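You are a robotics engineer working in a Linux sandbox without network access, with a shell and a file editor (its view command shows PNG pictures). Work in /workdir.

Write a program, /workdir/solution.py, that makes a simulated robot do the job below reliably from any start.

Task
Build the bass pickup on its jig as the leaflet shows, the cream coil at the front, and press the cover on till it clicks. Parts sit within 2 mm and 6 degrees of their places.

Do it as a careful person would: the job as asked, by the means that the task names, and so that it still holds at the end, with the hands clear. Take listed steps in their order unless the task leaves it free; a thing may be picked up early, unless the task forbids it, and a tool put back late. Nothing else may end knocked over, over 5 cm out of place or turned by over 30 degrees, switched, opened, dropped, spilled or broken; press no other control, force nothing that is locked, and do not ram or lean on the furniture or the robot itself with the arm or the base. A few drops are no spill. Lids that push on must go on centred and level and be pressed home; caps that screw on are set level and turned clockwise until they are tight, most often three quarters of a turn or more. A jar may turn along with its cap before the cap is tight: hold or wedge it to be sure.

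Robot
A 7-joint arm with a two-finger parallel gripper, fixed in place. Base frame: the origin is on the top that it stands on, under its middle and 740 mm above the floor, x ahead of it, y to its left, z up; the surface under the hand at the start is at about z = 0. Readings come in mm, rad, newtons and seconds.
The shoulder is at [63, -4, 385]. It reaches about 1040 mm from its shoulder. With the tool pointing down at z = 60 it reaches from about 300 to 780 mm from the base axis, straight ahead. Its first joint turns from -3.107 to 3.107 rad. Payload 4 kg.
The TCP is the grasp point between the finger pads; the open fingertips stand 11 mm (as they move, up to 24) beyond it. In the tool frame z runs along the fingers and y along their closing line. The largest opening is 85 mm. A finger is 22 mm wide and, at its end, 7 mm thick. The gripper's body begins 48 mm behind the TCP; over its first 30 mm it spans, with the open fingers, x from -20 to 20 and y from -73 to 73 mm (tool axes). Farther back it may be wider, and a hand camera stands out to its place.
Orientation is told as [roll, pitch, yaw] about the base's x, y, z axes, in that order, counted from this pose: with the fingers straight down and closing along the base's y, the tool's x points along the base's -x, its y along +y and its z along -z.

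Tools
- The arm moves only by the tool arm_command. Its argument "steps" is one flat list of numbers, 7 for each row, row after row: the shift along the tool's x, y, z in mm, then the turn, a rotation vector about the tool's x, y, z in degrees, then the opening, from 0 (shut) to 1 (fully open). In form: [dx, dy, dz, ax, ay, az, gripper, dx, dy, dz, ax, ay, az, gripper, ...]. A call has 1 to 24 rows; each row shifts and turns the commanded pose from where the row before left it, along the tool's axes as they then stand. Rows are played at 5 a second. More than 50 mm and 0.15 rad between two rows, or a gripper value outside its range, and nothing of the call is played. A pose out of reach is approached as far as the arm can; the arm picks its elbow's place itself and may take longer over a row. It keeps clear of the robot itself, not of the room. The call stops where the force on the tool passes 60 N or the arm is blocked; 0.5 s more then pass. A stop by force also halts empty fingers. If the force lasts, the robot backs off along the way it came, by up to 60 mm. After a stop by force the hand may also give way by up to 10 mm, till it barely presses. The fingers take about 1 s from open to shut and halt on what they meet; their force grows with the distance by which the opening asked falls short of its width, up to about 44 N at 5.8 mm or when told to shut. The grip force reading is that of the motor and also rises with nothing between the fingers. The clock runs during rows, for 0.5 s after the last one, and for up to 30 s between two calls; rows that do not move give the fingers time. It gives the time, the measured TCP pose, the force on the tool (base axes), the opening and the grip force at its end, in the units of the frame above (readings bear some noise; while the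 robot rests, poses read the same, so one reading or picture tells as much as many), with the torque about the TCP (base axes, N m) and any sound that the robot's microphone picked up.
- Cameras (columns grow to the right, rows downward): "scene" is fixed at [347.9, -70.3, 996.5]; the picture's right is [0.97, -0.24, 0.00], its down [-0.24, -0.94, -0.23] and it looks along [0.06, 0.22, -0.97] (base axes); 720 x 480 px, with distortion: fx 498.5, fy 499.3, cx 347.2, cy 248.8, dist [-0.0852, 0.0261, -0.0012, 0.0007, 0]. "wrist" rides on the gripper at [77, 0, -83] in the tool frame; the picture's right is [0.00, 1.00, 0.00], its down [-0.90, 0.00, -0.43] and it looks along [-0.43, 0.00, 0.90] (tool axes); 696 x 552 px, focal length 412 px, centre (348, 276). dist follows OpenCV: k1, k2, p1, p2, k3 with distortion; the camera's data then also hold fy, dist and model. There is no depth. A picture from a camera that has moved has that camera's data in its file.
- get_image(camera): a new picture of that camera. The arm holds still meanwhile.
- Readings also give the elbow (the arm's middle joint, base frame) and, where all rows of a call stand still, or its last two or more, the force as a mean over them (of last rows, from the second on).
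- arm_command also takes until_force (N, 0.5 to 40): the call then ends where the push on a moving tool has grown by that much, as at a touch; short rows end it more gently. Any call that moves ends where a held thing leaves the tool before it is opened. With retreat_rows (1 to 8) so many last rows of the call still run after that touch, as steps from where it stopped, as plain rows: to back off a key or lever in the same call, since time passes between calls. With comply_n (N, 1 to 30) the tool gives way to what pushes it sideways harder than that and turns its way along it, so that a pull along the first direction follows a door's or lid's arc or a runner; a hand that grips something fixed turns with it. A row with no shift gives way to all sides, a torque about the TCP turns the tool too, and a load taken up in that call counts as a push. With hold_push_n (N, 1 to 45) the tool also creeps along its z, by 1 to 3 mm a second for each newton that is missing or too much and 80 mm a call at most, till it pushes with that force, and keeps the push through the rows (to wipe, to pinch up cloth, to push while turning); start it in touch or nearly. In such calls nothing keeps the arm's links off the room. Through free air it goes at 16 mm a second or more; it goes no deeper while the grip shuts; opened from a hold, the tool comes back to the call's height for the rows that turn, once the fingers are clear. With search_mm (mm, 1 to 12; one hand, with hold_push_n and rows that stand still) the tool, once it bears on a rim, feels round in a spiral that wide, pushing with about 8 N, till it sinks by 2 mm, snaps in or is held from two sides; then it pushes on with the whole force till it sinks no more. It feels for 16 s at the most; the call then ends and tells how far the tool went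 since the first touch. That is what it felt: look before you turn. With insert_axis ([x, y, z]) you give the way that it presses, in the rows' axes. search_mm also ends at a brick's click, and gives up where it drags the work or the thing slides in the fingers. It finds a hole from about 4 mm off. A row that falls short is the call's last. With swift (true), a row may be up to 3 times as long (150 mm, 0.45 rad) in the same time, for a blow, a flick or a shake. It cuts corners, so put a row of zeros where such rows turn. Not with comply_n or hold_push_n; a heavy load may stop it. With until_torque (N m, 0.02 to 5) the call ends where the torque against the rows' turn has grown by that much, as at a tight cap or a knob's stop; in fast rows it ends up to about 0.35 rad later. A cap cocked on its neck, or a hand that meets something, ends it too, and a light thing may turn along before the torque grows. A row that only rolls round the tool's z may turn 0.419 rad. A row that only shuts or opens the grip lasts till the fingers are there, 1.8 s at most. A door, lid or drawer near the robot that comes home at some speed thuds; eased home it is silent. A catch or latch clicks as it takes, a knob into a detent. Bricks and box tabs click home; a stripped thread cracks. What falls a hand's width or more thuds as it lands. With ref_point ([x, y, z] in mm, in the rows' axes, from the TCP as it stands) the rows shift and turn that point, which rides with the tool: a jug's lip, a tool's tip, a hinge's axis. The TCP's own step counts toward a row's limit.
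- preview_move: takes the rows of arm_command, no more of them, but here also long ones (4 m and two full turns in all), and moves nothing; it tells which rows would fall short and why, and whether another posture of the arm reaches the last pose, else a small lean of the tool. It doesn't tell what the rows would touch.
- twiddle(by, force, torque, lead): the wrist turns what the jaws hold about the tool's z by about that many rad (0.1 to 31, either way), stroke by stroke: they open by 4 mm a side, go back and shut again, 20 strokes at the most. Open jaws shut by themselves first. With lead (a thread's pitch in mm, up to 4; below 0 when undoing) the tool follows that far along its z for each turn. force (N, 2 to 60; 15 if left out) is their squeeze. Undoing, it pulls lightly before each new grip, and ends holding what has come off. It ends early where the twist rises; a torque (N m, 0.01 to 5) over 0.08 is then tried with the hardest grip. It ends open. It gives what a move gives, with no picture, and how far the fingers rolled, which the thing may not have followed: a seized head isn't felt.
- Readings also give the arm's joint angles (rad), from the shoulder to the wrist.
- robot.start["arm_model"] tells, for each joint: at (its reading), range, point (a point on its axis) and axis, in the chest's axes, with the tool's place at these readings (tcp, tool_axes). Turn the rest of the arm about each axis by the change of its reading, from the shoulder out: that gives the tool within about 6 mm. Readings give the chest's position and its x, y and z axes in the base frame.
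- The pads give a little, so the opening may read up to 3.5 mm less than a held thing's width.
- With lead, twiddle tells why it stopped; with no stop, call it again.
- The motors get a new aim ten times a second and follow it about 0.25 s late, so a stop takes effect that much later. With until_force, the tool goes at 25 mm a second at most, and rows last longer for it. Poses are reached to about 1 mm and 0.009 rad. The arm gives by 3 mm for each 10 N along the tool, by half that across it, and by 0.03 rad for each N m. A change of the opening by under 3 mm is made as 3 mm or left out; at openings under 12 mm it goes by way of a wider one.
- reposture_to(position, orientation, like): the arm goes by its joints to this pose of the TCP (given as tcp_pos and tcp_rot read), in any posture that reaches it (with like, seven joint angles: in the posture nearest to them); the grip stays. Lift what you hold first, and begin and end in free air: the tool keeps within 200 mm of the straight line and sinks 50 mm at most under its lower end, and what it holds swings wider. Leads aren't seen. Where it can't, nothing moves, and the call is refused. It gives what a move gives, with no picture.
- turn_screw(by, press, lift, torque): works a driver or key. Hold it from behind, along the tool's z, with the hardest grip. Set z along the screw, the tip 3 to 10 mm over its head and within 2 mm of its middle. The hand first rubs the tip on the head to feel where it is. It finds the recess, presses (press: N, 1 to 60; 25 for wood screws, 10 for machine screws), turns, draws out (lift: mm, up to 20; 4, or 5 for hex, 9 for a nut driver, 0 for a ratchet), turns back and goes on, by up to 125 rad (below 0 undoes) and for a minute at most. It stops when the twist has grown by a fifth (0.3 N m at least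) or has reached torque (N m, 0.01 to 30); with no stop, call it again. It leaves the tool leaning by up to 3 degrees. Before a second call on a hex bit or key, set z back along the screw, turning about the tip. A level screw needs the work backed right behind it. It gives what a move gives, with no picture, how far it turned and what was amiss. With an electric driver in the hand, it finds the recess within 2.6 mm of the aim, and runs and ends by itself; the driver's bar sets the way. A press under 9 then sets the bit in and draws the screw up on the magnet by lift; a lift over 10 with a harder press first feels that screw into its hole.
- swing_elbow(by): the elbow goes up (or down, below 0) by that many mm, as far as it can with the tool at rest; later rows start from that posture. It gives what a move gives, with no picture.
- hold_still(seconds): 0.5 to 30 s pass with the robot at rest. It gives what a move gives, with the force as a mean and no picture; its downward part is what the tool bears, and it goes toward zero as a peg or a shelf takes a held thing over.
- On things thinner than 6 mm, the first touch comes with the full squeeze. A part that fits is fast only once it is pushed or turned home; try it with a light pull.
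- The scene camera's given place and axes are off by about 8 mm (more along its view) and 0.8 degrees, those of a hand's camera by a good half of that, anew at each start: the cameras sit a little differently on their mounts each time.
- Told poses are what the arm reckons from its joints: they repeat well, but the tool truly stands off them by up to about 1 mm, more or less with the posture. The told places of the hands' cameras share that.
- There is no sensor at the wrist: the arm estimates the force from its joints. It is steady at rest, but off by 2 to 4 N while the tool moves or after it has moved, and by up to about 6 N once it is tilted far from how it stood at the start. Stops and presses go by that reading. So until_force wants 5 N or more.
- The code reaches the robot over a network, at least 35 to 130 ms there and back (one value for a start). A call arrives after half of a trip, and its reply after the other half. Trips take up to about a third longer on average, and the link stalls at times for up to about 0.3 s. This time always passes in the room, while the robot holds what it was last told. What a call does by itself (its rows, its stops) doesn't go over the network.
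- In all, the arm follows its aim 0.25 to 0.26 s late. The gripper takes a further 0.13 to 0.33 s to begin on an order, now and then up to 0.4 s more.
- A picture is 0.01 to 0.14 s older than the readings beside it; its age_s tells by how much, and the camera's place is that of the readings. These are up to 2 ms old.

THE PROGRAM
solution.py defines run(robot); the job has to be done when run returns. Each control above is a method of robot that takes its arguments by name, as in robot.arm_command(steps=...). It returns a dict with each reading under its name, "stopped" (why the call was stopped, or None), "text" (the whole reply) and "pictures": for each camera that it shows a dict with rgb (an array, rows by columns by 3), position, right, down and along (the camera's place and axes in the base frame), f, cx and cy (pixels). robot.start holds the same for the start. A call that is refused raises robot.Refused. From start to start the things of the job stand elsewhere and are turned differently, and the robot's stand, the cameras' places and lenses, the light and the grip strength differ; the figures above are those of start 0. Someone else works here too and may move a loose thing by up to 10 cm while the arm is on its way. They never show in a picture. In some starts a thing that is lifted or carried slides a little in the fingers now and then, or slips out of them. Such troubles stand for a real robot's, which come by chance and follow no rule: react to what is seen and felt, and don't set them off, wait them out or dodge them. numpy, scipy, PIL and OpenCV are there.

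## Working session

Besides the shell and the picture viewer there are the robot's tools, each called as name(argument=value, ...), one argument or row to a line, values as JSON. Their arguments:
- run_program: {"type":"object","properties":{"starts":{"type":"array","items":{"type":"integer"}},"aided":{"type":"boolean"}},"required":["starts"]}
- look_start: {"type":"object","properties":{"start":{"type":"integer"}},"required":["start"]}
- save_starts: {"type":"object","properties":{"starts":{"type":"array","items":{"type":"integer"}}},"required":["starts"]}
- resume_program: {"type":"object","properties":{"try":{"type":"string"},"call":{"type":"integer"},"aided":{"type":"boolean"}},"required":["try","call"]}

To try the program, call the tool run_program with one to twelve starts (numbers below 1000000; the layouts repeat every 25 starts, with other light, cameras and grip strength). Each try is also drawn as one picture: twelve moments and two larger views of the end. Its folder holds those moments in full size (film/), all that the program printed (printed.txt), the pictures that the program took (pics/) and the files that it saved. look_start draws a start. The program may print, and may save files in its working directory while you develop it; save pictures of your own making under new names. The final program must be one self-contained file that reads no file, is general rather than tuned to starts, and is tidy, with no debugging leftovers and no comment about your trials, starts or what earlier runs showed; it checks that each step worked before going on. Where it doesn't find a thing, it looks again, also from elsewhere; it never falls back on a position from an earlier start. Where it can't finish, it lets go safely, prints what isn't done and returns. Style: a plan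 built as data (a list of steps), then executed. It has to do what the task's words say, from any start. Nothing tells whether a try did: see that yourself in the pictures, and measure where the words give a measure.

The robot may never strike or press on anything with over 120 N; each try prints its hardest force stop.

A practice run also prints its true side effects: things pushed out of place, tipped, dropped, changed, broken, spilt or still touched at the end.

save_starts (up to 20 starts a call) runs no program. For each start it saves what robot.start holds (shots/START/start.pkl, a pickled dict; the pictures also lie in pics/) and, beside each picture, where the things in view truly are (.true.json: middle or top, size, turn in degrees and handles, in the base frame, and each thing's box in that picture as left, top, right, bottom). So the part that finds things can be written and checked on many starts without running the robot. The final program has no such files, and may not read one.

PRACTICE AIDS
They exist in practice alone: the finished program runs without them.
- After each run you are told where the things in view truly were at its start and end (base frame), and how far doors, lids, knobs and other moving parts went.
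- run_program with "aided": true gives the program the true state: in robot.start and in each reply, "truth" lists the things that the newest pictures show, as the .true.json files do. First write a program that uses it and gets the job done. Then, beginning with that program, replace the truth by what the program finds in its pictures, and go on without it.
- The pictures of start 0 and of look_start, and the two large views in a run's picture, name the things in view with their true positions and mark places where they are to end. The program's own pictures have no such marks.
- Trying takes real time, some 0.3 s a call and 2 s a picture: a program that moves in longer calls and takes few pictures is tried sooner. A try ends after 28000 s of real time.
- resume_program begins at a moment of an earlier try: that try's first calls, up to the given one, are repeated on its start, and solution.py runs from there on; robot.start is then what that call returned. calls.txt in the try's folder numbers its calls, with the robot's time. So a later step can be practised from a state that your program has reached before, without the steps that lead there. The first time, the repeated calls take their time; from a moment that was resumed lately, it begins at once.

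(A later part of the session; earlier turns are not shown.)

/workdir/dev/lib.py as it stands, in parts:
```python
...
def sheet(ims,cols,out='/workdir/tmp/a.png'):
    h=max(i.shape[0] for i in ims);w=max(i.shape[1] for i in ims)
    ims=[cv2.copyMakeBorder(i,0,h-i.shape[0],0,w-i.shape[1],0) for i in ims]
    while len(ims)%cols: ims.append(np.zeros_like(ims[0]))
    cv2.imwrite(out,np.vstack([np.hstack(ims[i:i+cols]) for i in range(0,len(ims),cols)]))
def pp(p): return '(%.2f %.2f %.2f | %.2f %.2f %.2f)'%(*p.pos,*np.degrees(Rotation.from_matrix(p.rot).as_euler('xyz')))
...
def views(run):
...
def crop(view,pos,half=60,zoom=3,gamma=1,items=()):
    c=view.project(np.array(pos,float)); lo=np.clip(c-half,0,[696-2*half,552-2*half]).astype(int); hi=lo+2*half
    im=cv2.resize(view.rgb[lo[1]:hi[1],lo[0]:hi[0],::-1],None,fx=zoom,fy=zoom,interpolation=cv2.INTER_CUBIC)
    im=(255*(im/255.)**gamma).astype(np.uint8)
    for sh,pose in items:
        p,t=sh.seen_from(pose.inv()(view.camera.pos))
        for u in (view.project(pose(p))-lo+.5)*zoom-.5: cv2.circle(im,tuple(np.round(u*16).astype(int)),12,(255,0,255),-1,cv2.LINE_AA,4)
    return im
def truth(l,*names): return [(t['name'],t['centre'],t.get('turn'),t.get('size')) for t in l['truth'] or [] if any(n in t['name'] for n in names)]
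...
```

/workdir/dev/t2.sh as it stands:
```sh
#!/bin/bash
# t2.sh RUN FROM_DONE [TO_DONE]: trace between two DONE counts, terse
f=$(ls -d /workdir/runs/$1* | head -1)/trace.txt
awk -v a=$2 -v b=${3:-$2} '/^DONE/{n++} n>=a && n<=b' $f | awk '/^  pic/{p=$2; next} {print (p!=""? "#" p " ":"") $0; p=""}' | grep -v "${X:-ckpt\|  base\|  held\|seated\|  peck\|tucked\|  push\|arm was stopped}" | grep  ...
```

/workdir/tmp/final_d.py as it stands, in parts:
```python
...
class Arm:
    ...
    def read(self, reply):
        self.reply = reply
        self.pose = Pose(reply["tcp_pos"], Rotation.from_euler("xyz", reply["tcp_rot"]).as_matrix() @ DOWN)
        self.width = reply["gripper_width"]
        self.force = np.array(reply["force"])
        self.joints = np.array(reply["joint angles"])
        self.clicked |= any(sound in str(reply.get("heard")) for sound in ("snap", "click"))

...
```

run_program(
  starts=[242,243,244,245,246,247,248,249,250,251,252,253],
)

```text
start 242: the program ran to its end; ended at 518 s after 250 calls; force stops 0; side effects: none; picture: runs/057_start242/film.png
truly, at the start (base frame, mm): pickup base plate middle [620.0, -435.0, 10.0], turned -34.0 degrees; ceramic bar middle [626.0, -129.0, 5.0], turned -150.0 degrees; maple spacer middle [519.0, -115.0, 14.0], turned -45.0 degrees; cream coil middle [769.0, -292.0, 6.0], turned 147.0 degrees; maple spacer middle [567.0, -66.0, 14.0], turned -45.0 degrees; black coil middle [677.0, -171.0, 6.0], turned -171.0 degrees; pole piece middle [507.0, -348.0, 12.0], turned -50.0 degrees; pole piece middle [360.0, -301.0, 12.0], turned 44.0 degrees; pole piece middle [443.0, -264.0, 12.0], turned 165.0 degrees; pole piece middle [533.0, 13.0, 12.0], turned -79.0 degrees; pole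 piece middle [469.0, -283.0, 12.0], turned -150.0 degrees; pole piece middle [352.0, -253.0, 12.0], turned 160.0 degrees; pole piece middle [554.0, -101.0, 21.0], turned 140.0 degrees; pole piece middle [467.0, -338.0, 12.0], turned -52.0 degrees; pickup cover middle [769.0, -396.0, 12.0], turned -46.0 degrees
truly, at the end (base frame, mm): pickup base plate middle [601.0, -276.0, 36.0], turned 135.0 degrees; ceramic bar middle [601.0, -276.0, 34.0], turned 135.0 degrees; cream coil middle [593.0, -284.0, 45.0], turned 135.0 degrees; black coil middle [609.0, -268.0, 45.0], turned 135.0 degrees; pole piece middle [573.0, -264.0, 41.0], turned -30.0 degrees; pole piece middle [603.0, -261.0, 41.0], turned 90.0 degrees; pole piece middle [613.0, -304.0, 41.0], turned 171.0 degrees; pole piece middle [629.0, -288.0, 41.0], turned -96.0 degrees; pole piece middle [586.0, -277.0, 41.0], turned -145.0 degrees; pole piece middle [616.0, -274.0, 41.0], turned 175.0 degrees; pole piece middle [589.0, -248.0, 41.0], turned 125.0 degrees; pole piece middle [599.0, -291.0, 41.0], turned -34.0 degrees; pickup cover middle [601.0, -276.0, 41.0], turned -45.0 degrees; pole block middle [455.0, -173.0, 8.0], turned -45.0 degrees; slotted block middle [543.0, -91.0, 6.0], turned -45.0 degrees; plate block middle [711.0, -449.0, 8.0], turned -54.0 degrees
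The pickup is built.

start 243: the program ran to its end; ended at 527 s after 258 calls; force stops 0; side effects: none; picture: runs/057_start243/film.png
truly, at the start (base frame, mm): pickup base plate middle [689.0, -494.0, 21.0], turned 162.0 degrees; ceramic bar middle [594.0, -173.0, 5.0], turned 155.0 degrees; maple spacer middle [513.0, -118.0, 14.0], turned -44.0 degrees; cream coil middle [787.0, -294.0, 6.0], turned -31.0 degrees; maple spacer middle [561.0, -69.0, 14.0], turned -44.0 degrees; black coil middle [687.0, -228.0, 6.0], turned -42.0 degrees; pole piece middle [676.0, -162.0, 12.0], turned 19.0 degrees; pole piece middle [373.0, -193.0, 12.0], turned 34.0 degrees; pole piece middle [682.0, -249.0, 12.0], turned 83.0 degrees; pole piece middle [713.0, -154.0, 12.0], turned -11.0 degrees; pole piece middle [728.0, -207.0, 12.0], turned 175.0 degrees; pole piece middle [606.0, -432.0, 12.0], turned 117.0 degrees; pole piece middle [436.0, -322.0, 12.0], turned -158.0 degrees; pole piece middle [658.0, -95.0, 12.0], turned -116.0 degrees; pickup cover middle [727.0, -356.0, 12.0], turned -44.0 degrees; pole block middle [455.0, -173.0, 8.0], turned -45.0 degrees
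truly, at the end (base frame, mm): pickup base plate middle [601.0, -276.0, 36.0], turned -45.0 degrees; ceramic bar middle [600.0, -276.0, 34.0], turned 135.0 degrees; cream coil middle [592.0, -285.0, 45.0], turned -45.0 degrees; black coil middle [609.0, -268.0, 45.0], turned -45.0 degrees; pole piece middle [586.0, -278.0, 41.0], turned 18.0 degrees; pole piece middle [629.0, -288.0, 41.0], turned 38.0 degrees; pole piece middle [572.0, -264.0, 41.0], turned 77.0 degrees; pole piece middle [589.0, -248.0, 41.0], turned -19.0 degrees; pole piece middle [599.0, -291.0, 41.0], turned 171.0 degrees; pole piece middle [612.0, -304.0, 41.0], turned 149.0 degrees; pole piece middle [602.0, -261.0, 41.0], turned -140.0 degrees; pole piece middle [616.0, -275.0, 41.0], turned -115.0 degrees; pickup cover middle [601.0, -276.0, 41.0], turned -45.0 degrees; pole block middle [455.0, -173.0, 8.0], turned -45.0 degrees; slotted block middle [537.0, -94.0, 6.0], turned -44.0 degrees; plate block middle [703.0, -460.0, 8.0], turned -37.0 degrees
The pickup is built.

start 244: the program ran to its end; ended at 582 s after 289 calls; force stops 0; side effects: none; picture: runs/057_start244/film.png
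truly, at the start (base frame, mm): pickup base plate middle [855.0, -357.0, 20.0], turned 111.0 degrees; ceramic bar middle [426.0, -311.0, 5.0], turned -179.0 degrees; maple spacer middle [511.0, -118.0, 14.0], turned -44.0 degrees; cream coil middle [839.0, -310.0, 6.0], turned -65.0 degrees; maple spacer middle [559.0, -70.0, 14.0], turned -44.0 degrees; black coil middle [734.0, -253.0, 6.0], turned -55.0 degrees; pole piece middle [730.0, -174.0, 12.0], turned -44.0 degrees; pole piece middle [483.0, -344.0, 12.0], turned 166.0 degrees; pole piece middle [704.0, -139.0, 12.0], turned 103.0 degrees; pole piece middle [690.0, -190.0, 12.0], turned 64.0 degrees; pole piece middle [358.0, -263.0, 12.0], turned 40.0 degrees; pole piece middle [626.0, -151.0, 12.0], turned -28.0 degrees; pole piece middle [520.0, -365.0, 12.0], turned 163.0 degrees; pole piece middle [650.0, -187.0, 12.0], turned -102.0 degrees; pickup cover middle [745.0, -394.0, 12.0], turned -53.0 degrees; scrap tray middle [392.0, -22.0, 11.0], turned -45.0 degrees
truly, at the end (base frame, mm): pickup base plate middle [601.0, -276.0, 36.0], turned 135.0 degrees; ceramic bar middle [602.0, -276.0, 34.0], turned 135.0 degrees; cream coil middle [593.0, -284.0, 45.0], turned -45.0 degrees; black coil middle [609.0, -267.0, 45.0], turned -45.0 degrees; pole piece middle [603.0, -261.0, 41.0], turned -50.0 degrees; pole piece middle [589.0, -247.0, 41.0], turned -167.0 degrees; pole piece middle [616.0, -274.0, 41.0], turned 109.0 degrees; pole piece middle [599.0, -291.0, 41.0], turned 58.0 degrees; pole piece middle [630.0, -288.0, 41.0], turned 57.0 degrees; pole piece middle [613.0, -304.0, 41.0], turned -26.0 degrees; pole piece middle [586.0, -277.0, 41.0], turned -171.0 degrees; pole piece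 middle [573.0, -264.0, 41.0], turned -102.0 degrees; pickup cover middle [601.0, -276.0, 41.0], turned -45.0 degrees; pole block middle [455.0, -173.0, 8.0], turned -45.0 degrees; slotted block middle [535.0, -94.0, 6.0], turned -44.0 degrees; plate block middle [689.0, -435.0, 8.0], turned -45.0 degrees
The pickup is built.

start 245: the program ran to its end; ended at 501 s after 247 calls; force stops 0; side effects: none; picture: runs/057_start245/film.png
truly, at the start (base frame, mm): pickup base plate middle [87.0, -468.0, 10.0], turned -102.0 degrees; ceramic bar middle [352.0, -431.0, 5.0], turned 168.0 degrees; maple spacer middle [264.0, -327.0, 14.0], turned -92.0 degrees; cream coil middle [396.0, -708.0, 6.0], turned -114.0 degrees; maple spacer middle [332.0, -330.0, 14.0], turned -92.0 degrees; black coil middle [319.0, -579.0, 6.0], turned 92.0 degrees; pole piece middle [19.0, -283.0, 12.0], turned 166.0 degrees; pole piece middle [388.0, -314.0, 12.0], turned 78.0 degrees; pole piece middle [393.0, -514.0, 12.0], turned -158.0 degrees; pole piece middle [96.0, -338.0, 12.0], turned -121.0 degrees; pole piece middle [471.0, -318.0, 12.0], turned -42.0 degrees; pole piece middle [304.0, -623.0, 12.0], turned 65.0 degrees; pole piece middle [390.0, -555.0, 12.0], turned 57.0 degrees; pole piece middle [63.0, -657.0, 12.0], turned 177.0 degrees; pickup cover middle [305.0, -728.0, 12.0], turned -88.0 degrees; pole block middle [200.0, -344.0, 8.0], turned -90.0 degrees
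truly, at the end (base frame, mm): pickup base plate middle [230.0, -520.0, 36.0], turned -90.0 degrees; ceramic bar middle [230.0, -520.0, 34.0], turned 90.0 degrees; cream coil middle [218.0, -520.0, 45.0], turned -90.0 degrees; black coil middle [242.0, -520.0, 45.0], turned 90.0 degrees; pole piece middle [242.0, -549.0, 41.0], turned -168.0 degrees; pole piece middle [242.0, -511.0, 41.0], turned 69.0 degrees; pole piece middle [218.0, -511.0, 41.0], turned -167.0 degrees; pole piece middle [242.0, -492.0, 41.0], turned -88.0 degrees; pole piece middle [241.0, -530.0, 41.0], turned -32.0 degrees; pole piece middle [218.0, -492.0, 41.0], turned 76.0 degrees; pole piece middle [218.0, -529.0, 41.0], turned 68.0 degrees; pole piece middle [218.0, -549.0, 41.0], turned -168.0 degrees; pickup cover middle [230.0, -520.0, 41.0], turned -90.0 degrees; pole block middle [200.0, -344.0, 8.0], turned -90.0 degrees; slotted block middle [298.0, -328.0, 6.0], turned -92.0 degrees; plate block middle [180.0, -695.0, 8.0], turned -90.0 degrees
The pickup is built.

start 246: the program ran to its end; ended at 670 s after 333 calls; force stops 0; side effects: none; picture: runs/057_start246/film.png
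truly, at the start (base frame, mm): pickup base plate middle [344.0, 501.0, 21.0], turned 20.0 degrees; ceramic bar middle [133.0, 641.0, 5.0], turned -166.0 degrees; cream coil middle [248.0, 667.0, 6.0], turned 140.0 degrees; maple spacer middle [-72.0, 429.0, 14.0], turned 46.0 degrees; black coil middle [45.0, 516.0, 6.0], turned 58.0 degrees; pole piece middle [222.0, 380.0, 12.0], turned 132.0 degrees; pole piece middle [191.0, 266.0, 12.0], turned 92.0 degrees; pole piece middle [24.0, 444.0, 12.0], turned 132.0 degrees; pole piece middle [45.0, 580.0, 12.0], turned 75.0 degrees; pole piece middle [185.0, 402.0, 12.0], turned -61.0 degrees; pole piece middle [85.0, 225.0, 12.0], turned -100.0 degrees; pole piece middle [225.0, 326.0, 12.0], turned -94.0 degrees; pickup cover middle [191.0, 588.0, 12.0], turned -145.0 degrees; plate block middle [299.0, 523.0, 8.0], turned 10.0 degrees; pole block middle [31.0, 314.0, 8.0], turned 45.0 degrees; slotted block middle [-47.0, 406.0, 6.0], turned 46.0 degrees
truly, at the end (base frame, mm): pickup base plate middle [135.0, 460.0, 36.0], turned 45.0 degrees; ceramic bar middle [134.0, 459.0, 34.0], turned -135.0 degrees; cream coil middle [143.0, 451.0, 45.0], turned 45.0 degrees; maple spacer middle [120.0, 475.0, 34.0], turned 45.0 degrees; black coil middle [126.0, 468.0, 45.0], turned 45.0 degrees; pole piece middle [150.0, 458.0, 41.0], turned 124.0 degrees; pole piece middle [106.0, 448.0, 41.0], turned 108.0 degrees; pole piece middle [136.0, 445.0, 41.0], turned 80.0 degrees; pole piece middle [133.0, 475.0, 41.0], turned 58.0 degrees; pole piece middle [123.0, 431.0, 41.0], turned -45.0 degrees; pole piece middle [120.0, 461.0, 41.0], turned -123.0 degrees; pole piece middle [146.0, 488.0, 41.0], turned 38.0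 degrees; pole piece middle [163.0, 471.0, 41.0], turned -33.0 degrees; pickup cover middle [135.0, 460.0, 41.0], turned -135.0 degrees; plate block middle [299.0, 523.0, 8.0], turned 10.0 degrees; pole block middle [31.0, 314.0, 8.0], turned 45.0 degrees
The pickup is built.

start 247: the program ran to its end; ended at 541 s after 261 calls; force stops 0; side effects: none; picture: runs/057_start247/film.png
truly, at the start (base frame, mm): pickup base plate middle [535.0, -421.0, 10.0], turned -121.0 degrees; ceramic bar middle [542.0, -120.0, 14.0], turned -45.0 degrees; maple spacer middle [518.0, -144.0, 14.0], turned -45.0 degrees; cream coil middle [849.0, -313.0, 6.0], turned -38.0 degrees; maple spacer middle [567.0, -97.0, 14.0], turned -45.0 degrees; black coil middle [684.0, -221.0, 6.0], turned -42.0 degrees; pole piece middle [495.0, -312.0, 12.0], turned 61.0 degrees; pole piece middle [665.0, -105.0, 12.0], turned 30.0 degrees; pole piece middle [600.0, -50.0, 12.0], turned -19.0 degrees; pole piece middle [654.0, -157.0, 12.0], turned 76.0 degrees; pole piece middle [713.0, -151.0, 12.0], turned 176.0 degrees; pole piece middle [731.0, -320.0, 12.0], turned -132.0 degrees; pole piece middle [604.0, -197.0, 12.0], turned -118.0 degrees; pole piece middle [734.0, -271.0, 12.0], turned -146.0 degrees; pickup cover middle [792.0, -368.0, 12.0], turned 165.0 degrees; pole block middle [455.0, -173.0, 8.0], turned -45.0 degrees
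truly, at the end (base frame, mm): pickup base plate middle [601.0, -276.0, 36.0], turned -45.0 degrees; ceramic bar middle [601.0, -276.0, 34.0], turned -45.0 degrees; cream coil middle [593.0, -284.0, 45.0], turned -45.0 degrees; black coil middle [609.0, -267.0, 45.0], turned -45.0 degrees; pole piece middle [586.0, -278.0, 41.0], turned 85.0 degrees; pole piece middle [616.0, -274.0, 41.0], turned 18.0 degrees; pole piece middle [630.0, -288.0, 41.0], turned -33.0 degrees; pole piece middle [600.0, -291.0, 41.0], turned 57.0 degrees; pole piece middle [603.0, -261.0, 41.0], turned -177.0 degrees; pole piece middle [589.0, -248.0, 41.0], turned -117.0 degrees; pole piece middle [573.0, -264.0, 41.0], turned -122.0 degrees; pole piece middle [613.0, -304.0, 41.0], turned -147.0 degrees; pickup cover middle [601.0, -276.0, 41.0], turned 135.0 degrees; slotted block middle [542.0, -121.0, 6.0], turned -45.0 degrees; pole block middle [455.0, -173.0, 8.0], turned -45.0 degrees; plate block middle [689.0, -435.0, 8.0], turned -45.0 degrees
The pickup is built.

start 248: the program ran to its end; ended at 551 s after 260 calls; force stops 0; side effects: none; picture: runs/057_start248/film.png
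truly, at the start (base frame, mm): pickup base plate middle [537.0, -421.0, 10.0], turned -38.0 degrees; ceramic bar middle [483.0, -335.0, 5.0], turned -149.0 degrees; maple spacer middle [519.0, -115.0, 14.0], turned -45.0 degrees; cream coil middle [805.0, -314.0, 6.0], turned 101.0 degrees; maple spacer middle [567.0, -66.0, 14.0], turned -45.0 degrees; black coil middle [659.0, -148.0, 6.0], turned -52.0 degrees; pole piece middle [572.0, 22.0, 12.0], turned 105.0 degrees; pole piece middle [688.0, -211.0, 12.0], turned 49.0 degrees; pole piece middle [449.0, -255.0, 12.0], turned 105.0 degrees; pole piece middle [761.0, -265.0, 12.0], turned -148.0 degrees; pole piece middle [452.0, -85.0, 12.0], turned -60.0 degrees; pole piece middle [400.0, -335.0, 12.0], turned -152.0 degrees; pole piece middle [432.0, -327.0, 12.0], turned 165.0 degrees; pole piece middle [478.0, -467.0, 12.0], turned 126.0 degrees; pickup cover middle [770.0, -400.0, 12.0], turned -59.0 degrees; pole block middle [455.0, -173.0, 8.0], turned -45.0 degrees
truly, at the end (base frame, mm): pickup base plate middle [601.0, -276.0, 36.0], turned 135.0 degrees; ceramic bar middle [601.0, -276.0, 34.0], turned 135.0 degrees; cream coil middle [593.0, -284.0, 45.0], turned 135.0 degrees; black coil middle [609.0, -267.0, 45.0], turned -45.0 degrees; pole piece middle [630.0, -288.0, 41.0], turned 82.0 degrees; pole piece middle [573.0, -264.0, 41.0], turned 56.0 degrees; pole piece middle [586.0, -277.0, 41.0], turned 135.0 degrees; pole piece middle [600.0, -291.0, 41.0], turned -146.0 degrees; pole piece middle [616.0, -274.0, 41.0], turned -74.0 degrees; pole piece middle [589.0, -247.0, 41.0], turned -125.0 degrees; pole piece middle [613.0, -304.0, 41.0], turned -169.0 degrees; pole piece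 middle [603.0, -261.0, 41.0], turned 150.0 degrees; pickup cover middle [601.0, -276.0, 41.0], turned -45.0 degrees; pole block middle [455.0, -173.0, 8.0], turned -45.0 degrees; slotted block middle [543.0, -91.0, 6.0], turned -45.0 degrees; plate block middle [689.0, -435.0, 8.0], turned -45.0 degrees
The pickup is built.

start 249: the program ran to its end; ended at 528 s after 258 calls; force stops 0; side effects: none; picture: runs/057_start249/film.png
truly, at the start (base frame, mm): pickup base plate middle [641.0, -496.0, 10.0], turned 156.0 degrees; ceramic bar middle [706.0, -192.0, 5.0], turned -127.0 degrees; maple spacer middle [519.0, -115.0, 14.0], turned -45.0 degrees; cream coil middle [811.0, -336.0, 6.0], turned -39.0 degrees; maple spacer middle [567.0, -66.0, 14.0], turned -45.0 degrees; black coil middle [635.0, -181.0, 6.0], turned -163.0 degrees; pole piece middle [639.0, -84.0, 12.0], turned -127.0 degrees; pole piece middle [697.0, -263.0, 12.0], turned -87.0 degrees; pole piece middle [290.0, -205.0, 12.0], turned -172.0 degrees; pole piece middle [571.0, -172.0, 12.0], turned 72.0 degrees; pole piece middle [603.0, -152.0, 12.0], turned -80.0 degrees; pole piece middle [524.0, 13.0, 12.0], turned 131.0 degrees; pole piece middle [756.0, -206.0, 12.0], turned -39.0 degrees; pole piece middle [580.0, -384.0, 12.0], turned 50.0 degrees; pickup cover middle [755.0, -368.0, 12.0], turned -51.0 degrees; pole block middle [455.0, -173.0, 8.0], turned -45.0 degrees
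truly, at the end (base frame, mm): pickup base plate middle [601.0, -276.0, 36.0], turned 135.0 degrees; ceramic bar middle [601.0, -277.0, 34.0], turned 135.0 degrees; cream coil middle [593.0, -285.0, 45.0], turned -45.0 degrees; black coil middle [610.0, -268.0, 45.0], turned 135.0 degrees; pole piece middle [603.0, -261.0, 41.0], turned -141.0 degrees; pole piece middle [573.0, -265.0, 41.0], turned -81.0 degrees; pole piece middle [630.0, -289.0, 41.0], turned -146.0 degrees; pole piece middle [586.0, -278.0, 41.0], turned 103.0 degrees; pole piece middle [613.0, -305.0, 41.0], turned -74.0 degrees; pole piece middle [616.0, -275.0, 41.0], turned 105.0 degrees; pole piece middle [589.0, -248.0, 41.0], turned -30.0 degrees; pole piece middle [600.0, -292.0, 41.0], turned 78.0 degrees; pickup cover middle [601.0, -276.0, 41.0], turned -45.0 degrees; pole block middle [455.0, -173.0, 8.0], turned -45.0 degrees; slotted block middle [543.0, -91.0, 6.0], turned -45.0 degrees; plate block middle [689.0, -435.0, 8.0], turned -45.0 degrees
The pickup is built.

start 250: the program ran to its end; ended at 605 s after 305 calls; force stops 0; side effects: none; picture: runs/057_start250/film.png
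truly, at the start (base frame, mm): pickup base plate middle [604.0, 163.0, 22.0], turned 151.0 degrees; ceramic bar middle [214.0, 81.0, 5.0], turned -139.0 degrees; maple spacer middle [143.0, 305.0, 14.0], turned 8.0 degrees; cream coil middle [494.0, 333.0, 6.0], turned 1.0 degrees; maple spacer middle [133.0, 372.0, 14.0], turned 8.0 degrees; black coil middle [389.0, 322.0, 6.0], turned 36.0 degrees; pole piece middle [257.0, 321.0, 12.0], turned 22.0 degrees; pole piece middle [291.0, 153.0, 12.0], turned 144.0 degrees; pole piece middle [364.0, 389.0, 12.0], turned 21.0 degrees; pole piece middle [342.0, 94.0, 12.0], turned -95.0 degrees; pole piece middle [273.0, 106.0, 12.0], turned -124.0 degrees; pole piece middle [310.0, 387.0, 12.0], turned -11.0 degrees; pole piece middle [474.0, 385.0, 12.0], turned -45.0 degrees; pole piece middle [303.0, 313.0, 12.0], turned 65.0 degrees; pickup cover middle [518.0, 271.0, 12.0], turned -9.0 degrees; leaflet middle [376.0, 530.0, 133.0], turned -6.0 degrees
truly, at the end (base frame, mm): pickup base plate middle [320.0, 230.0, 36.0], turned 180.0 degrees; ceramic bar middle [320.0, 230.0, 34.0], turned 180.0 degrees; cream coil middle [320.0, 218.0, 45.0], turned 0.0 degrees; black coil middle [321.0, 242.0, 45.0], turned 0.0 degrees; pole piece middle [349.0, 242.0, 41.0], turned 58.0 degrees; pole piece middle [292.0, 218.0, 41.0], turned 146.0 degrees; pole piece middle [311.0, 242.0, 41.0], turned -10.0 degrees; pole piece middle [349.0, 218.0, 41.0], turned -87.0 degrees; pole piece middle [330.0, 218.0, 41.0], turned -123.0 degrees; pole piece middle [292.0, 242.0, 41.0], turned -27.0 degrees; pole piece middle [330.0, 242.0, 41.0], turned -52.0 degrees; pole piece middle [311.0, 218.0, 41.0], turned 34.0 degrees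; pickup cover middle [320.0, 230.0, 41.0], turned 0.0 degrees; pole block middle [144.0, 200.0, 8.0], turned 0.0 degrees; slotted block middle [138.0, 338.0, 6.0], turned 8.0 degrees; plate block middle [535.0, 157.0, 8.0], turned 31.0 degrees
The pickup is built.

start 251: the program ran to its end; ended at 686 s after 355 calls; force stops 0; side effects: none; picture: runs/057_start251/film.png
truly, at the start (base frame, mm): pickup base plate middle [741.0, -537.0, 20.0], turned -64.0 degrees; ceramic bar middle [569.0, -55.0, 14.0], turned -59.0 degrees; maple spacer middle [540.0, -73.0, 14.0], turned -59.0 degrees; cream coil middle [825.0, -323.0, 6.0], turned -18.0 degrees; maple spacer middle [598.0, -38.0, 14.0], turned -59.0 degrees; black coil middle [745.0, -252.0, 6.0], turned -64.0 degrees; pole piece middle [626.0, -144.0, 12.0], turned -81.0 degrees; pole piece middle [416.0, -265.0, 12.0], turned 110.0 degrees; pole piece middle [460.0, -284.0, 12.0], turned 24.0 degrees; pole piece middle [647.0, -179.0, 12.0], turned -70.0 degrees; pole piece middle [657.0, -224.0, 12.0], turned 115.0 degrees; pole piece middle [538.0, 35.0, 12.0], turned 72.0 degrees; pole piece middle [492.0, -115.0, 12.0], turned -65.0 degrees; pole piece middle [363.0, -131.0, 12.0], turned -11.0 degrees; pickup cover middle [749.0, -380.0, 12.0], turned -57.0 degrees; pole block middle [455.0, -173.0, 8.0], turned -45.0 degrees
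truly, at the end (base frame, mm): pickup base plate middle [602.0, -276.0, 36.0], turned 135.0 degrees; ceramic bar middle [602.0, -276.0, 34.0], turned -45.0 degrees; cream coil middle [594.0, -284.0, 45.0], turned -45.0 degrees; black coil middle [610.0, -268.0, 45.0], turned -45.0 degrees; pole piece middle [630.0, -288.0, 41.0], turned -96.0 degrees; pole piece middle [614.0, -304.0, 41.0], turned 126.0 degrees; pole piece middle [600.0, -291.0, 41.0], turned 45.0 degrees; pole piece middle [587.0, -277.0, 41.0], turned -80.0 degrees; pole piece middle [573.0, -264.0, 41.0], turned 122.0 degrees; pole piece middle [616.0, -274.0, 41.0], turned 67.0 degrees; pole piece middle [589.0, -247.0, 41.0], turned -73.0 degrees; pole piece middle [603.0, -261.0, 41.0], turned -5.0 degrees; pickup cover middle [602.0, -276.0, 41.0], turned -45.0 degrees; pole block middle [455.0, -173.0, 8.0], turned -45.0 degrees; slotted block middle [569.0, -55.0, 6.0], turned -59.0 degrees; plate block middle [689.0, -473.0, 8.0], turned -31.0 degrees
The pickup is built.

start 252: the program ran to its end; ended at 575 s after 286 calls; force stops 0; side effects: none; picture: runs/057_start252/film.png
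truly, at the start (base frame, mm): pickup base plate middle [13.0, -687.0, 18.0], turned 31.0 degrees; ceramic bar middle [101.0, -507.0, 5.0], turned 42.0 degrees; maple spacer middle [254.0, -335.0, 14.0], turned -81.0 degrees; cream coil middle [360.0, -708.0, 6.0], turned -131.0 degrees; maple spacer middle [321.0, -324.0, 14.0], turned -81.0 degrees; black coil middle [364.0, -543.0, 6.0], turned -96.0 degrees; pole piece middle [-4.0, -292.0, 12.0], turned 144.0 degrees; pole piece middle [257.0, -633.0, 12.0], turned -131.0 degrees; pole piece middle [150.0, -639.0, 12.0], turned 67.0 degrees; pole piece middle [308.0, -533.0, 12.0], turned -103.0 degrees; pole piece middle [162.0, -290.0, 5.0], turned -180.0 degrees; pole piece middle [389.0, -476.0, 12.0], turned -49.0 degrees; pole piece middle [318.0, -569.0, 12.0], turned -164.0 degrees; pole piece middle [155.0, -562.0, 12.0], turned 159.0 degrees; pickup cover middle [223.0, -746.0, 12.0], turned -70.0 degrees; slotted block middle [288.0, -329.0, 6.0], turned -81.0 degrees
truly, at the end (base frame, mm): pickup base plate middle [230.0, -520.0, 36.0], turned 90.0 degrees; ceramic bar middle [230.0, -521.0, 34.0], turned 90.0 degrees; cream coil middle [219.0, -521.0, 45.0], turned -90.0 degrees; maple spacer middle [251.0, -521.0, 34.0], turned -90.0 degrees; black coil middle [242.0, -520.0, 45.0], turned -90.0 degrees; pole piece middle [242.0, -530.0, 41.0], turned 171.0 degrees; pole piece middle [219.0, -549.0, 41.0], turned -116.0 degrees; pole piece middle [242.0, -492.0, 41.0], turned 79.0 degrees; pole piece middle [219.0, -492.0, 41.0], turned -93.0 degrees; pole piece middle [242.0, -549.0, 41.0], turned 174.0 degrees; pole piece middle [242.0, -511.0, 41.0], turned -55.0 degrees; pole piece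 middle [219.0, -530.0, 41.0], turned -156.0 degrees; pole piece middle [218.0, -511.0, 41.0], turned 169.0 degrees; pickup cover middle [230.0, -520.0, 41.0], turned -90.0 degrees; pole block middle [132.0, -376.0, 8.0], turned -97.0 degrees; slotted block middle [288.0, -329.0, 6.0], turned -81.0 degrees
The pickup is built.

start 253: the program ran to its end; ended at 514 s after 257 calls; force stops 0; side effects: none; picture: runs/057_start253/film.png
truly, at the start (base frame, mm): pickup base plate middle [152.0, -593.0, 22.0], turned 176.0 degrees; ceramic bar middle [45.0, -328.0, 5.0], turned 130.0 degrees; maple spacer middle [263.0, -151.0, 14.0], turned -90.0 degrees; cream coil middle [388.0, -510.0, 6.0], turned -110.0 degrees; maple spacer middle [331.0, -152.0, 14.0], turned -90.0 degrees; black coil middle [311.0, -381.0, 6.0], turned -84.0 degrees; pole piece middle [395.0, -362.0, 12.0], turned 149.0 degrees; pole piece middle [310.0, -261.0, 12.0], turned -8.0 degrees; pole piece middle [329.0, -307.0, 12.0], turned 154.0 degrees; pole piece middle [360.0, -235.0, 12.0], turned -133.0 degrees; pole piece middle [374.0, -323.0, 12.0], turned 30.0 degrees; pickup cover middle [300.0, -530.0, 12.0], turned -84.0 degrees; leaflet middle [546.0, -361.0, 133.0], turned -95.0 degrees; slotted block middle [297.0, -152.0, 6.0], turned -90.0 degrees
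truly, at the end (base frame, mm): pickup base plate middle [230.0, -320.0, 36.0], turned 90.0 degrees; ceramic bar middle [230.0, -320.0, 34.0], turned 90.0 degrees; cream coil middle [218.0, -319.0, 45.0], turned -90.0 degrees; black coil middle [242.0, -320.0, 45.0], turned -90.0 degrees; pole piece middle [242.0, -310.0, 41.0], turned 132.0 degrees; pole piece middle [218.0, -291.0, 41.0], turned -21.0 degrees; pole piece middle [218.0, -310.0, 41.0], turned 146.0 degrees; pole piece middle [242.0, -291.0, 41.0], turned -160.0 degrees; pole piece middle [219.0, -348.0, 41.0], turned 12.0 degrees; pole piece middle [242.0, -348.0, 41.0], turned -94.0 degrees; pole piece middle [218.0, -329.0, 41.0], turned 99.0 degrees; pole piece middle [242.0, -329.0, 41.0], turned 173.0 degrees; pickup cover middle [230.0, -320.0, 41.0], turned -90.0 degrees; pole block middle [200.0, -144.0, 8.0], turned -90.0 degrees; slotted block middle [297.0, -152.0, 6.0], turned -90.0 degrees; plate block middle [170.0, -535.0, 8.0], turned -69.0 degrees
The pickup is built.
```

View /workdir/runs/057_start251/film.png

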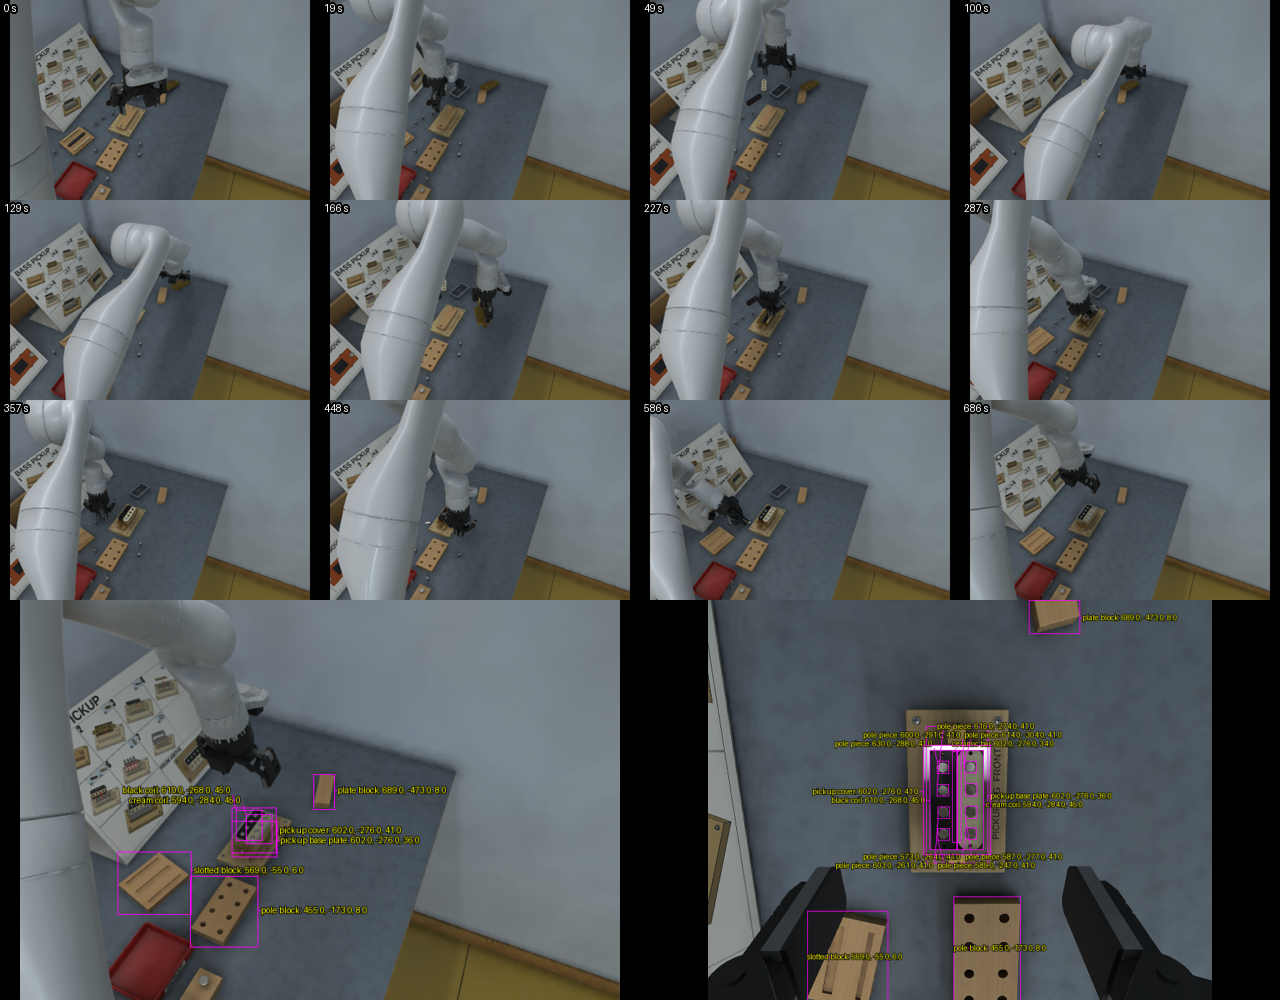

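```bash
cd /workdir; for r in runs/057_*; do echo $r $(grep -c -i "snap\|click" $r/calls.txt); done; tail -5 runs/057_start251/calls.txt | cut -c1-300
```

```text
runs/057_start242 0
runs/057_start243 0
runs/057_start244 0
runs/057_start245 0
runs/057_start246 0
runs/057_start247 0
runs/057_start248 0
runs/057_start249 0
runs/057_start250 0
runs/057_start251 0
runs/057_start252 0
runs/057_start253 0
351 679.0 s arm_command
352 679.9 s arm_command
353 680.9 s arm_command
354 684.6 s arm_command
355 686.0 s arm_command
```

```bash
cd /workdir; S="." dev/t2.sh 056_start237 14 15 | head -30; echo ------; S="." dev/t2.sh 056_start240 14 15 | head -30; echo ------; S="." dev/t2.sh 056_start239 14 15 | head -50
```

```text
DONE pole into hole 4 of the black coil 887.8 call 428
#124 again cover [((0.8), '(737.1 -379.5 0 | 0 0 147.4)', )]
take cover tool (729.7 -374.8 28.3 | 0 8.0 147.4) 54.6 67 T
 shut (0.1 0.1 0 | 0 -0.3 0) 54.5 23.2
INJ carry cover [-9. -0. 86.]
LOST cover [ 660.5 -320.9 100. ] [ 595.1 -268.8 85.1]
!! no cover is in sight
!! no cover is in sight
!! no cover is in sight
!! no cover is in sight
!! no cover is in sight
!! no cover is in sight
!! no cover is in sight
!! no cover is in sight
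------
DONE pole into hole 3 of the black coil 872.9 call 409
#113 again pole [((0.7), '(493.7 34.5 0.2 | 0 0 0)', ), ((0.3), '(504.0 36.2 0.2 | 0 0 0)', )]
take pole tool (493.7 34.5 37.7 | 0 0 180.0) 9.5 22 T
 shut (0.9 0.1 0.5 | -0.1 -0.1 0) 9.2 37.2
DONE pole into hole 4 of the black coil 899.7 call 422
#116 again cover [((0.8), '(759.6 -374.4 -0.2 | 0 0 131.2)', )]
take cover tool (758.5 -373.1 28.8 | 0 16.0 131.2) 54.6 67 T
 shut (-0.5 -0.1 0.3 | -0.1 0 0) 54.5 35.9
INJ carry cover [ 33. 8. 100.]
LOST cover [ 661.2 -311.8 100. ] [ 600.5 -275.4 86.5]
!! no cover is in sight
!! no cover is in sight
!! no cover is in sight
!! no cover is in sight
!! no cover is in sight
!! no cover is in sight
!! no cover is in sight
!! no cover is in sight
------
DONE pole into hole 4 of the black coil 656.5 call 317
#87 again cover [((0.7), '(764.3 -395.2 -0.2 | 0 0 129.8)', )]
take cover tool (758.1 -387.8 28.9 | 0 16.0 129.8) 54.6 67 T
 shut (-0.3 0 0 | -0.1 0.1 0.1) 54.5 29.0
INJ carry cover [ -9. 0. 100.]
LOST cover [ 691.0 -343.0 100. ] [ 629.6 -304.5 86.9]
#92 again cover [((0.5), '(742.2 -284.7 0 | 0 0 121.6)', )]
take cover tool (729.6 -264.3 26.8 | 0 0 121.6) 54.6 67 T
 shut (0.2 0 0.2 | 0.1 0.1 -0.1) 54.5 28.8
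!! the cover does not go in
aside (536.9 -381.9 -0.1 | 0 0 141.3)
 down [ 0.9 -0.1 -0.31] [-2.4 -0.2 0.9]
#95 again cover [((0.6), '(538.0 -382.3 0 | 0 0 141.1)', )]
take cover tool (538.0 -382.3 26.8 | 0 0 141.1) 54.6 67 T
 shut (-0.2 -0.1 0.4 | -0.1 0 0) 54.5 28.6
!! the cover does not go in
aside (536.9 -381.9 -0.1 | 0 0 141.3)
 down [ 0.2 -0.2 -0.06] [-0.4 0.8 1.9]
#98 again cover [((0.6), '(537.1 -383.2 0 | 0 0 141.2)', )]
take cover tool (537.1 -383.2 26.8 | 0 0 141.2) 54.6 67 T
 shut (0 0 0.8 | 0.1 0 0) 54.5 28.9
!! the cover does not go in
aside (536.9 -381.9 -0.1 | 0 0 141.3)
 down [ 0.1 -0.1 -0.03] [-2.2 0.5 0.2]
#101 again cover [((0.6), '(537.2 -382.2 0 | 0 0 141.1)', )]
take cover tool (537.2 -382.2 26.8 | 0 0 141.1) 54.6 67 T
 shut (0.1 -0.6 0.1 | -0.2 0.1 0) 54.5 28.1
!! the cover does not go in
aside (536.9 -381.9 -0.1 | 0 0 141.3)
 down [-0.1 0 -0.02] [-1.4 -0.7 2. ]
#104 again cover [((0.5), '(537.0 -382.0 0 | 0 0 141.5)', )]
take cover tool (537.0 -382.0 26.9 | 0 0 141.5) 54.6 67 T
 shut (0.3 -0.2 -0.2 | -0.1 0 0.2) 54.5 28.6
!! the cover does not go in
aside (536.9 -381.9 -0.1 | 0 0 141.3)
 down [-0.3 -0.3 -0.09] [-1.2 1.1 2.1]
#107 again cover [((0.6), '(536.9 -382.1 0 | 0 0 141.3)', )]
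take cover tool (536.9 -382.1 26.8 | 0 0 141.3) 54.6 67 T
 shut (-0.4 0.2 0 | -0.1 0 0.1) 54.5 28.4
!! the cover does not go in
aside (536.9 -381.9 -0.1 | 0 0 141.3)
 down [0.5 0.9 0.08] [-1.5 0. 0.8]
#110 again cover [((0.6), '(537.6 -381.2 0 | 0 0 141.1)', )]
take cover tool (537.6 -381.2 26.8 | 0 0 141.1) 54.6 67 T
 shut (0.5 0.1 0.8 | 0 0.1 0) 54.5 29.0
!! the cover does not go in
aside (536.9 -381.9 -0.1 | 0 0 141.3)
 down [ 0.3 0 -0.28] [-0.5 0.5 1.3]
#113 again cover [((0.6), '(537.6 -382.1 0 | 0 0 141.3)', )]
take cover tool (537.6 -382.1 26.8 | 0 0 141.3) 54.6 67 T
```

```bash
cd /workdir; cat dev/shapes.py dev/fit.py
```

```text
# ---------------------------------------------------------------- the things, in mm, each about the middle of its foot

HOLES = (-28.5, -9.5, 9.5, 28.5)
ROW = 11.65
JIG_TOP = 25.6


def slab(hx, hy, top, *more_edges):
    edges = [rectangle(hx, hy, top, least=8), rectangle(hx, hy, 0.0, 1, least=8), *more_edges]
    return Shape(edges, [block(hx, hy, top)])


JIG = Shape([rectangle(79.8, 47.8, 11.4), rectangle(62.7, 18.7, JIG_TOP), rectangle(62.7, 18.7, 11.4, 1)]
            + [ring(56 * s, 0, 35.0, 1.17) for s in SIDES],
            [block(79.8, 47.8, 11.4), block(62.7, 18.7, JIG_TOP)] + [block(1.8, 1.8, 34.5, x=56 * s) for s in SIDES],
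            [rod(56 * s, 0, 2.52, JIG_TOP, 32.5) for s in SIDES])

PLATE = Shape([rectangle(47.5, 27.3, 2.7), rectangle(47.5, 27.3, 0.0, 1), rectangle(44.0, 25.0, 5.9),
               rectangle(41.08, 5.38, 5.9), rectangle(41.08, 5.38, 2.95, -1)]
              + [rectangle(41.08, 3.0, 5.9, y=20.9 * s) for s in SIDES]
              + [ring(56 * s, 0, 2.95, 2.72) for s in SIDES]
              + [stroke((63 * s, -8, 2.95), (63 * s, 8, 2.95), pitch=1.5) for s in SIDES]
              + [stroke((48 * s, 8.04 * t, 2.95), (63 * s, 8.04 * t, 2.95), pitch=1.5) for s, t in QUARTERS]
              + [ring(x, ROW * s, 5.9, 4.97) for x in HOLES for s in SIDES],
              [block(47.5, 27.3, 2.7), block(63, 8, 2.7), block(43.8, 24.8, 2.9)]
              + [block(43.8, 6.2, 5.7, y=ROW * s) for s in SIDES]
              + [block(1.3, 1.3, 19, x=39.5 * s, y=ROW * t) for s, t in QUARTERS],
              [rod(39.5 * s, ROW * t, 1.29, 6.0, 16.0) for s, t in QUARTERS])

COIL = Shape([oval(32.55, 11.3, 11.0)] + [ring(x, 0, 11.0, 4.8) for x in HOLES]
             + [ring(39.5 * s, 0, 11.0, 1.53) for s in SIDES],
             [block(35, 11.2, 10.9), block(40, 8.3, 10.9), block(43.2, 3.7, 10.9)])

COIL_ON_EDGE = Shape([moved(oval(32.55, radius, y, 0.5), Pose((0, 0, 11.3), turn([s * math.pi / 2, 0, 0])))
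                      for s in SIDES for radius, y in ((11.3, 5.5), (10.8, 4.2))]
                     + [stroke((43.0 * s, -4, 13.5), (43.0 * s, 4, 13.5), least=8) for s in SIDES],
                     [block(36, 4.1, 21.5), block(42.5, 5.3, 13, 9)], outline=rectangle(42, 4.4, 21.0))

COVER = Shape([rectangle(46.7, 27.3, 23.0), rectangle(42.5, 21.9, 23.0), rectangle(46.7, 27.3, 0.0, 1)],
              [block(46.6, 2.6, 22.9, y=24.6 * s) for s in SIDES] + [block(2.0, 27.2, 22.9, x=44.6 * s) for s in SIDES])

POLE = Shape([ring(0, 0, 23.0, 3.9, pitch=1.0), ring(0, 0, 22.15, 4.75, side=0.5),
              ring(0, 0, 0.85, 4.75, side=1, pitch=1.2)],
             [block(4.3, 1.8, 22.1), block(1.8, 4.3, 22.1), block(3.3, 3.3, 22.1), block(2.7, 2.7, 22.9)],
             [rod(0, 0, 4.75, 0.8, 22.2)])
LAID_POLE = {s: Pose((-11.5 * s, 0, 4.75), turn([0, s * math.pi / 2, 0])) for s in SIDES}
LYING_POLE = Shape([moved(ring(0, 0, 22.15, 4.75, side=0.5, pitch=1.0), LAID_POLE[s]) for s in SIDES],
                   [block(10.5, 3.3, 8.05, 1.45), block(10.5, 1.5, 9.2)],
                   [(np.array([-10.7, 0, 4.75]), np.array([10.7, 0, 4.75]), 4.75)],
                   rectangle(11.5, 4.75, 4.75, pitch=1.5))

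BAR = slab(40.5, 4.95, 10.0)
SPACER = slab(40.4, 2.42, 10.0)
FLAT_SPACER = slab(40.4, 4.95, 4.9)
LEANING_SPACER = Shape([moved(rectangle(40.4, half, rise, least=8), Pose((0, 0, 2.3), turn([rad(roll), 0, 0])))
                        for half, rise, roll in ((4.95, 2.45, -28), (2.45, 4.95, 62), (2.45, 4.95, -118))],
                       [block(40.3, 3.5, 3.0), block(40.3, 1.5, 5.0, y=-2)], outline=rectangle(40.4, 5.5, 2.0))
SLOTTED_BLOCK = slab(52, 46, 12.0, rectangle(41, 5.5, 12.0))
POLE_BLOCK = slab(64, 34, 16.0)
PLATE_BLOCK = slab(50, 18, 16.0)
TRAY = slab(62.5, 52.5, 22.0)
SLOTS = {SLOTTED_BLOCK: (-34, 0, 34), PLATE: (-20.9, 0, 20.9)}
LEAFLET_FOOT = Shape([stroke((-190, 0, 1), (190, 0, 1))])


def in_sight(view, points, things):
    seen = view.shows(points)
    for thing in things:
        into = thing.pose.inv()
        if np.linalg.norm(into(points[0])) < thing.shape.reach + 160:
            seen &= ~hidden_by(thing.shape.boxes, into(points), into(view.camera.pos))
    return seen


def match(view, shape, pose, others, reach):
    """Compares the edges of a shape with a picture.

    Gives, for each edge point in sight, how its place in the picture changes with the shape's pose (6 columns)
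    and with the camera's (6 more), how far off it is in pixels, and how clear the edge is.
    """
    eye = pose.inv()(view.camera.pos)
    local, tangents = shape.seen_from(eye)
    points = pose(local)
    seen = ~hidden_by(shape.boxes, local, eye) & in_sight(view, points, others) if len(local) else np.zeros(0, bool)
    if not seen.any():
        return np.zeros((0, 12)), np.zeros(0), np.zeros(0)
    normal, miss, clarity = view.edges_near(points[seen], tangents[seen] @ pose.rot.T, reach)
    ahead = view.camera.inv()(points[seen])
    gain = np.c_[normal, -np.sum(normal * ahead[:, :2], 1) / ahead[:, 2]] * view.focal[0] / ahead[:, 2:]
    own = gain @ view.camera.rot.T @ pose.rot
    return np.c_[own, np.cross(local[seen], own), -gain, -np.cross(ahead, gain)], miss, clarity


def solve(matches, reach, slack, strayed):
    """The step that best explains the matches, with outliers played down, and how well they then agree (0 to 1)."""
    slopes, miss, clarity = map(np.concatenate, zip(*matches))
    slopes, stiffness = slopes[:, :len(slack)], 1 / np.square(slack)
    step = np.zeros(len(slack))
    for scale in np.geomspace(reach, 0.3 * reach, 5):
        weight = clarity / (1 + ((miss - slopes @ step) / scale) ** 2) ** 2 / scale ** 2 / 4
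        step = np.linalg.solve(slopes.T * weight @ slopes + np.diag(stiffness),
                               slopes.T @ (weight * miss) - stiffness * strayed)
    return step, np.sum(clarity * np.exp(-((miss - slopes @ step) / 0.9) ** 2)) / (len(miss) + 5)


def stepped(pose, step):
    return pose @ Pose(step[:3], turn(step[3:6]))


ON_TABLE = np.array([20, 20, 0.6, 0.002, 0.002, 0.3])
AS_BEFORE = np.array([20, 20, 0.15, 0.002, 0.002, 0.3])
LEVEL_REST = np.array([20, 20, 2.0, 0.002, 0.002, 0.3])
ROLLING = np.array([0, 0, 0, 0.15, 0, 0])
PROPPED = np.array([20, 20, 10, 0.06, 0.3, 0.3])
ANYHOW = np.array([20, 20, 10, 0.3, 0.3, 0.3])


def fit(shape, pose, views, slack=ON_TABLE, others=(), reaches=(7, 4, 2.5, 1.5)):
    """Moves a pose till the shape's edges lie on those in the pictures; slack limits each of its six freedoms."""
    strayed, score = np.zeros(6), 0.0
    for reach in reaches:
        step, score = solve([match(view, shape, pose, others, reach) for view in views], reach, slack, strayed)
        pose, strayed = stepped(pose, step), strayed + step
    return pose, score


def best_fit(shape, guesses, *args, doubt=0.0):
    """The best of the fits from several guesses; doubt marks each down for every mm it lies off the first guess."""
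    ends = corners_of(shape.boxes[:1])[0]

    def merit(result):
        return result[1] - doubt * np.linalg.norm(result[0](ends) - guesses[0](ends), axis=1).mean()
    return max((fit(shape, guess, *args) for guess in guesses), key=merit)


def along(pose):
    """Guesses along a shape's length, since one end edge is easily taken for another."""
    return [pose @ flat(shift, 0) for shift in (0, 2.5, -2.5, 5, -5, 8, -8)]


def remount(views, mount):
    for view in views:
        view.camera = view.tool @ mount


def calibrate(jig, mount, views, height_slack=1.0):
    """Finds the jig's pose together with the way the wrist camera sits on its mount."""
    slack = np.array([30, 30, height_slack, 0.002, 0.002, 0.2, 8, 8, 8, 0.012, 0.012, 0.012])
    strayed = np.zeros(12)
    remount(views, mount)
    for reach in (20, 14, 9, 6, 4, 2.5, 1.5, 1.5):
        step, score = solve([match(view, JIG, jig, (), reach) for view in views], reach, slack, strayed)
        jig, mount, strayed = stepped(jig, step), stepped(mount, step[6:]), strayed + step
        remount(views, mount)
    return jig, mount, score
```

```bash
cd /workdir; cat > tmp/v1.py <<'E'
exec(open('/workdir/dev/lib.py').read())
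ims=[]
for run,pics in (('056_start237',(125,126,127)),('056_start240',(117,118,119)),('056_start239',(92,93,95))):
    V,L=views(run)
    print(run,len(V),truth(L[pics[-1]],'cover'),pp(L[0]['jig']))
    for p in pics:
        c=truth(L[p],'cover')
        c=c[0][1] if c else L[0]['jig'].pos
        ims.append(crop(V[p],c,100,2,0.7))
sheet(ims,3)
E
python tmp/v1.py
```

```text
056_start237 225 [('pickup cover', [597.0, -271.0, 51.0], None, [93.0, 54.0, 23.0])] (601.38 -275.66 -0.10 | 0.00 0.00 -44.95)
056_start240 217 [('pickup cover', [648.0, -297.0, 39.0], None, [93.0, 54.0, 23.0])] (600.96 -275.78 -0.11 | 0.00 0.00 -44.94)
056_start239 116 [] (635.91 -311.20 -0.10 | 0.00 0.00 -44.97)
```

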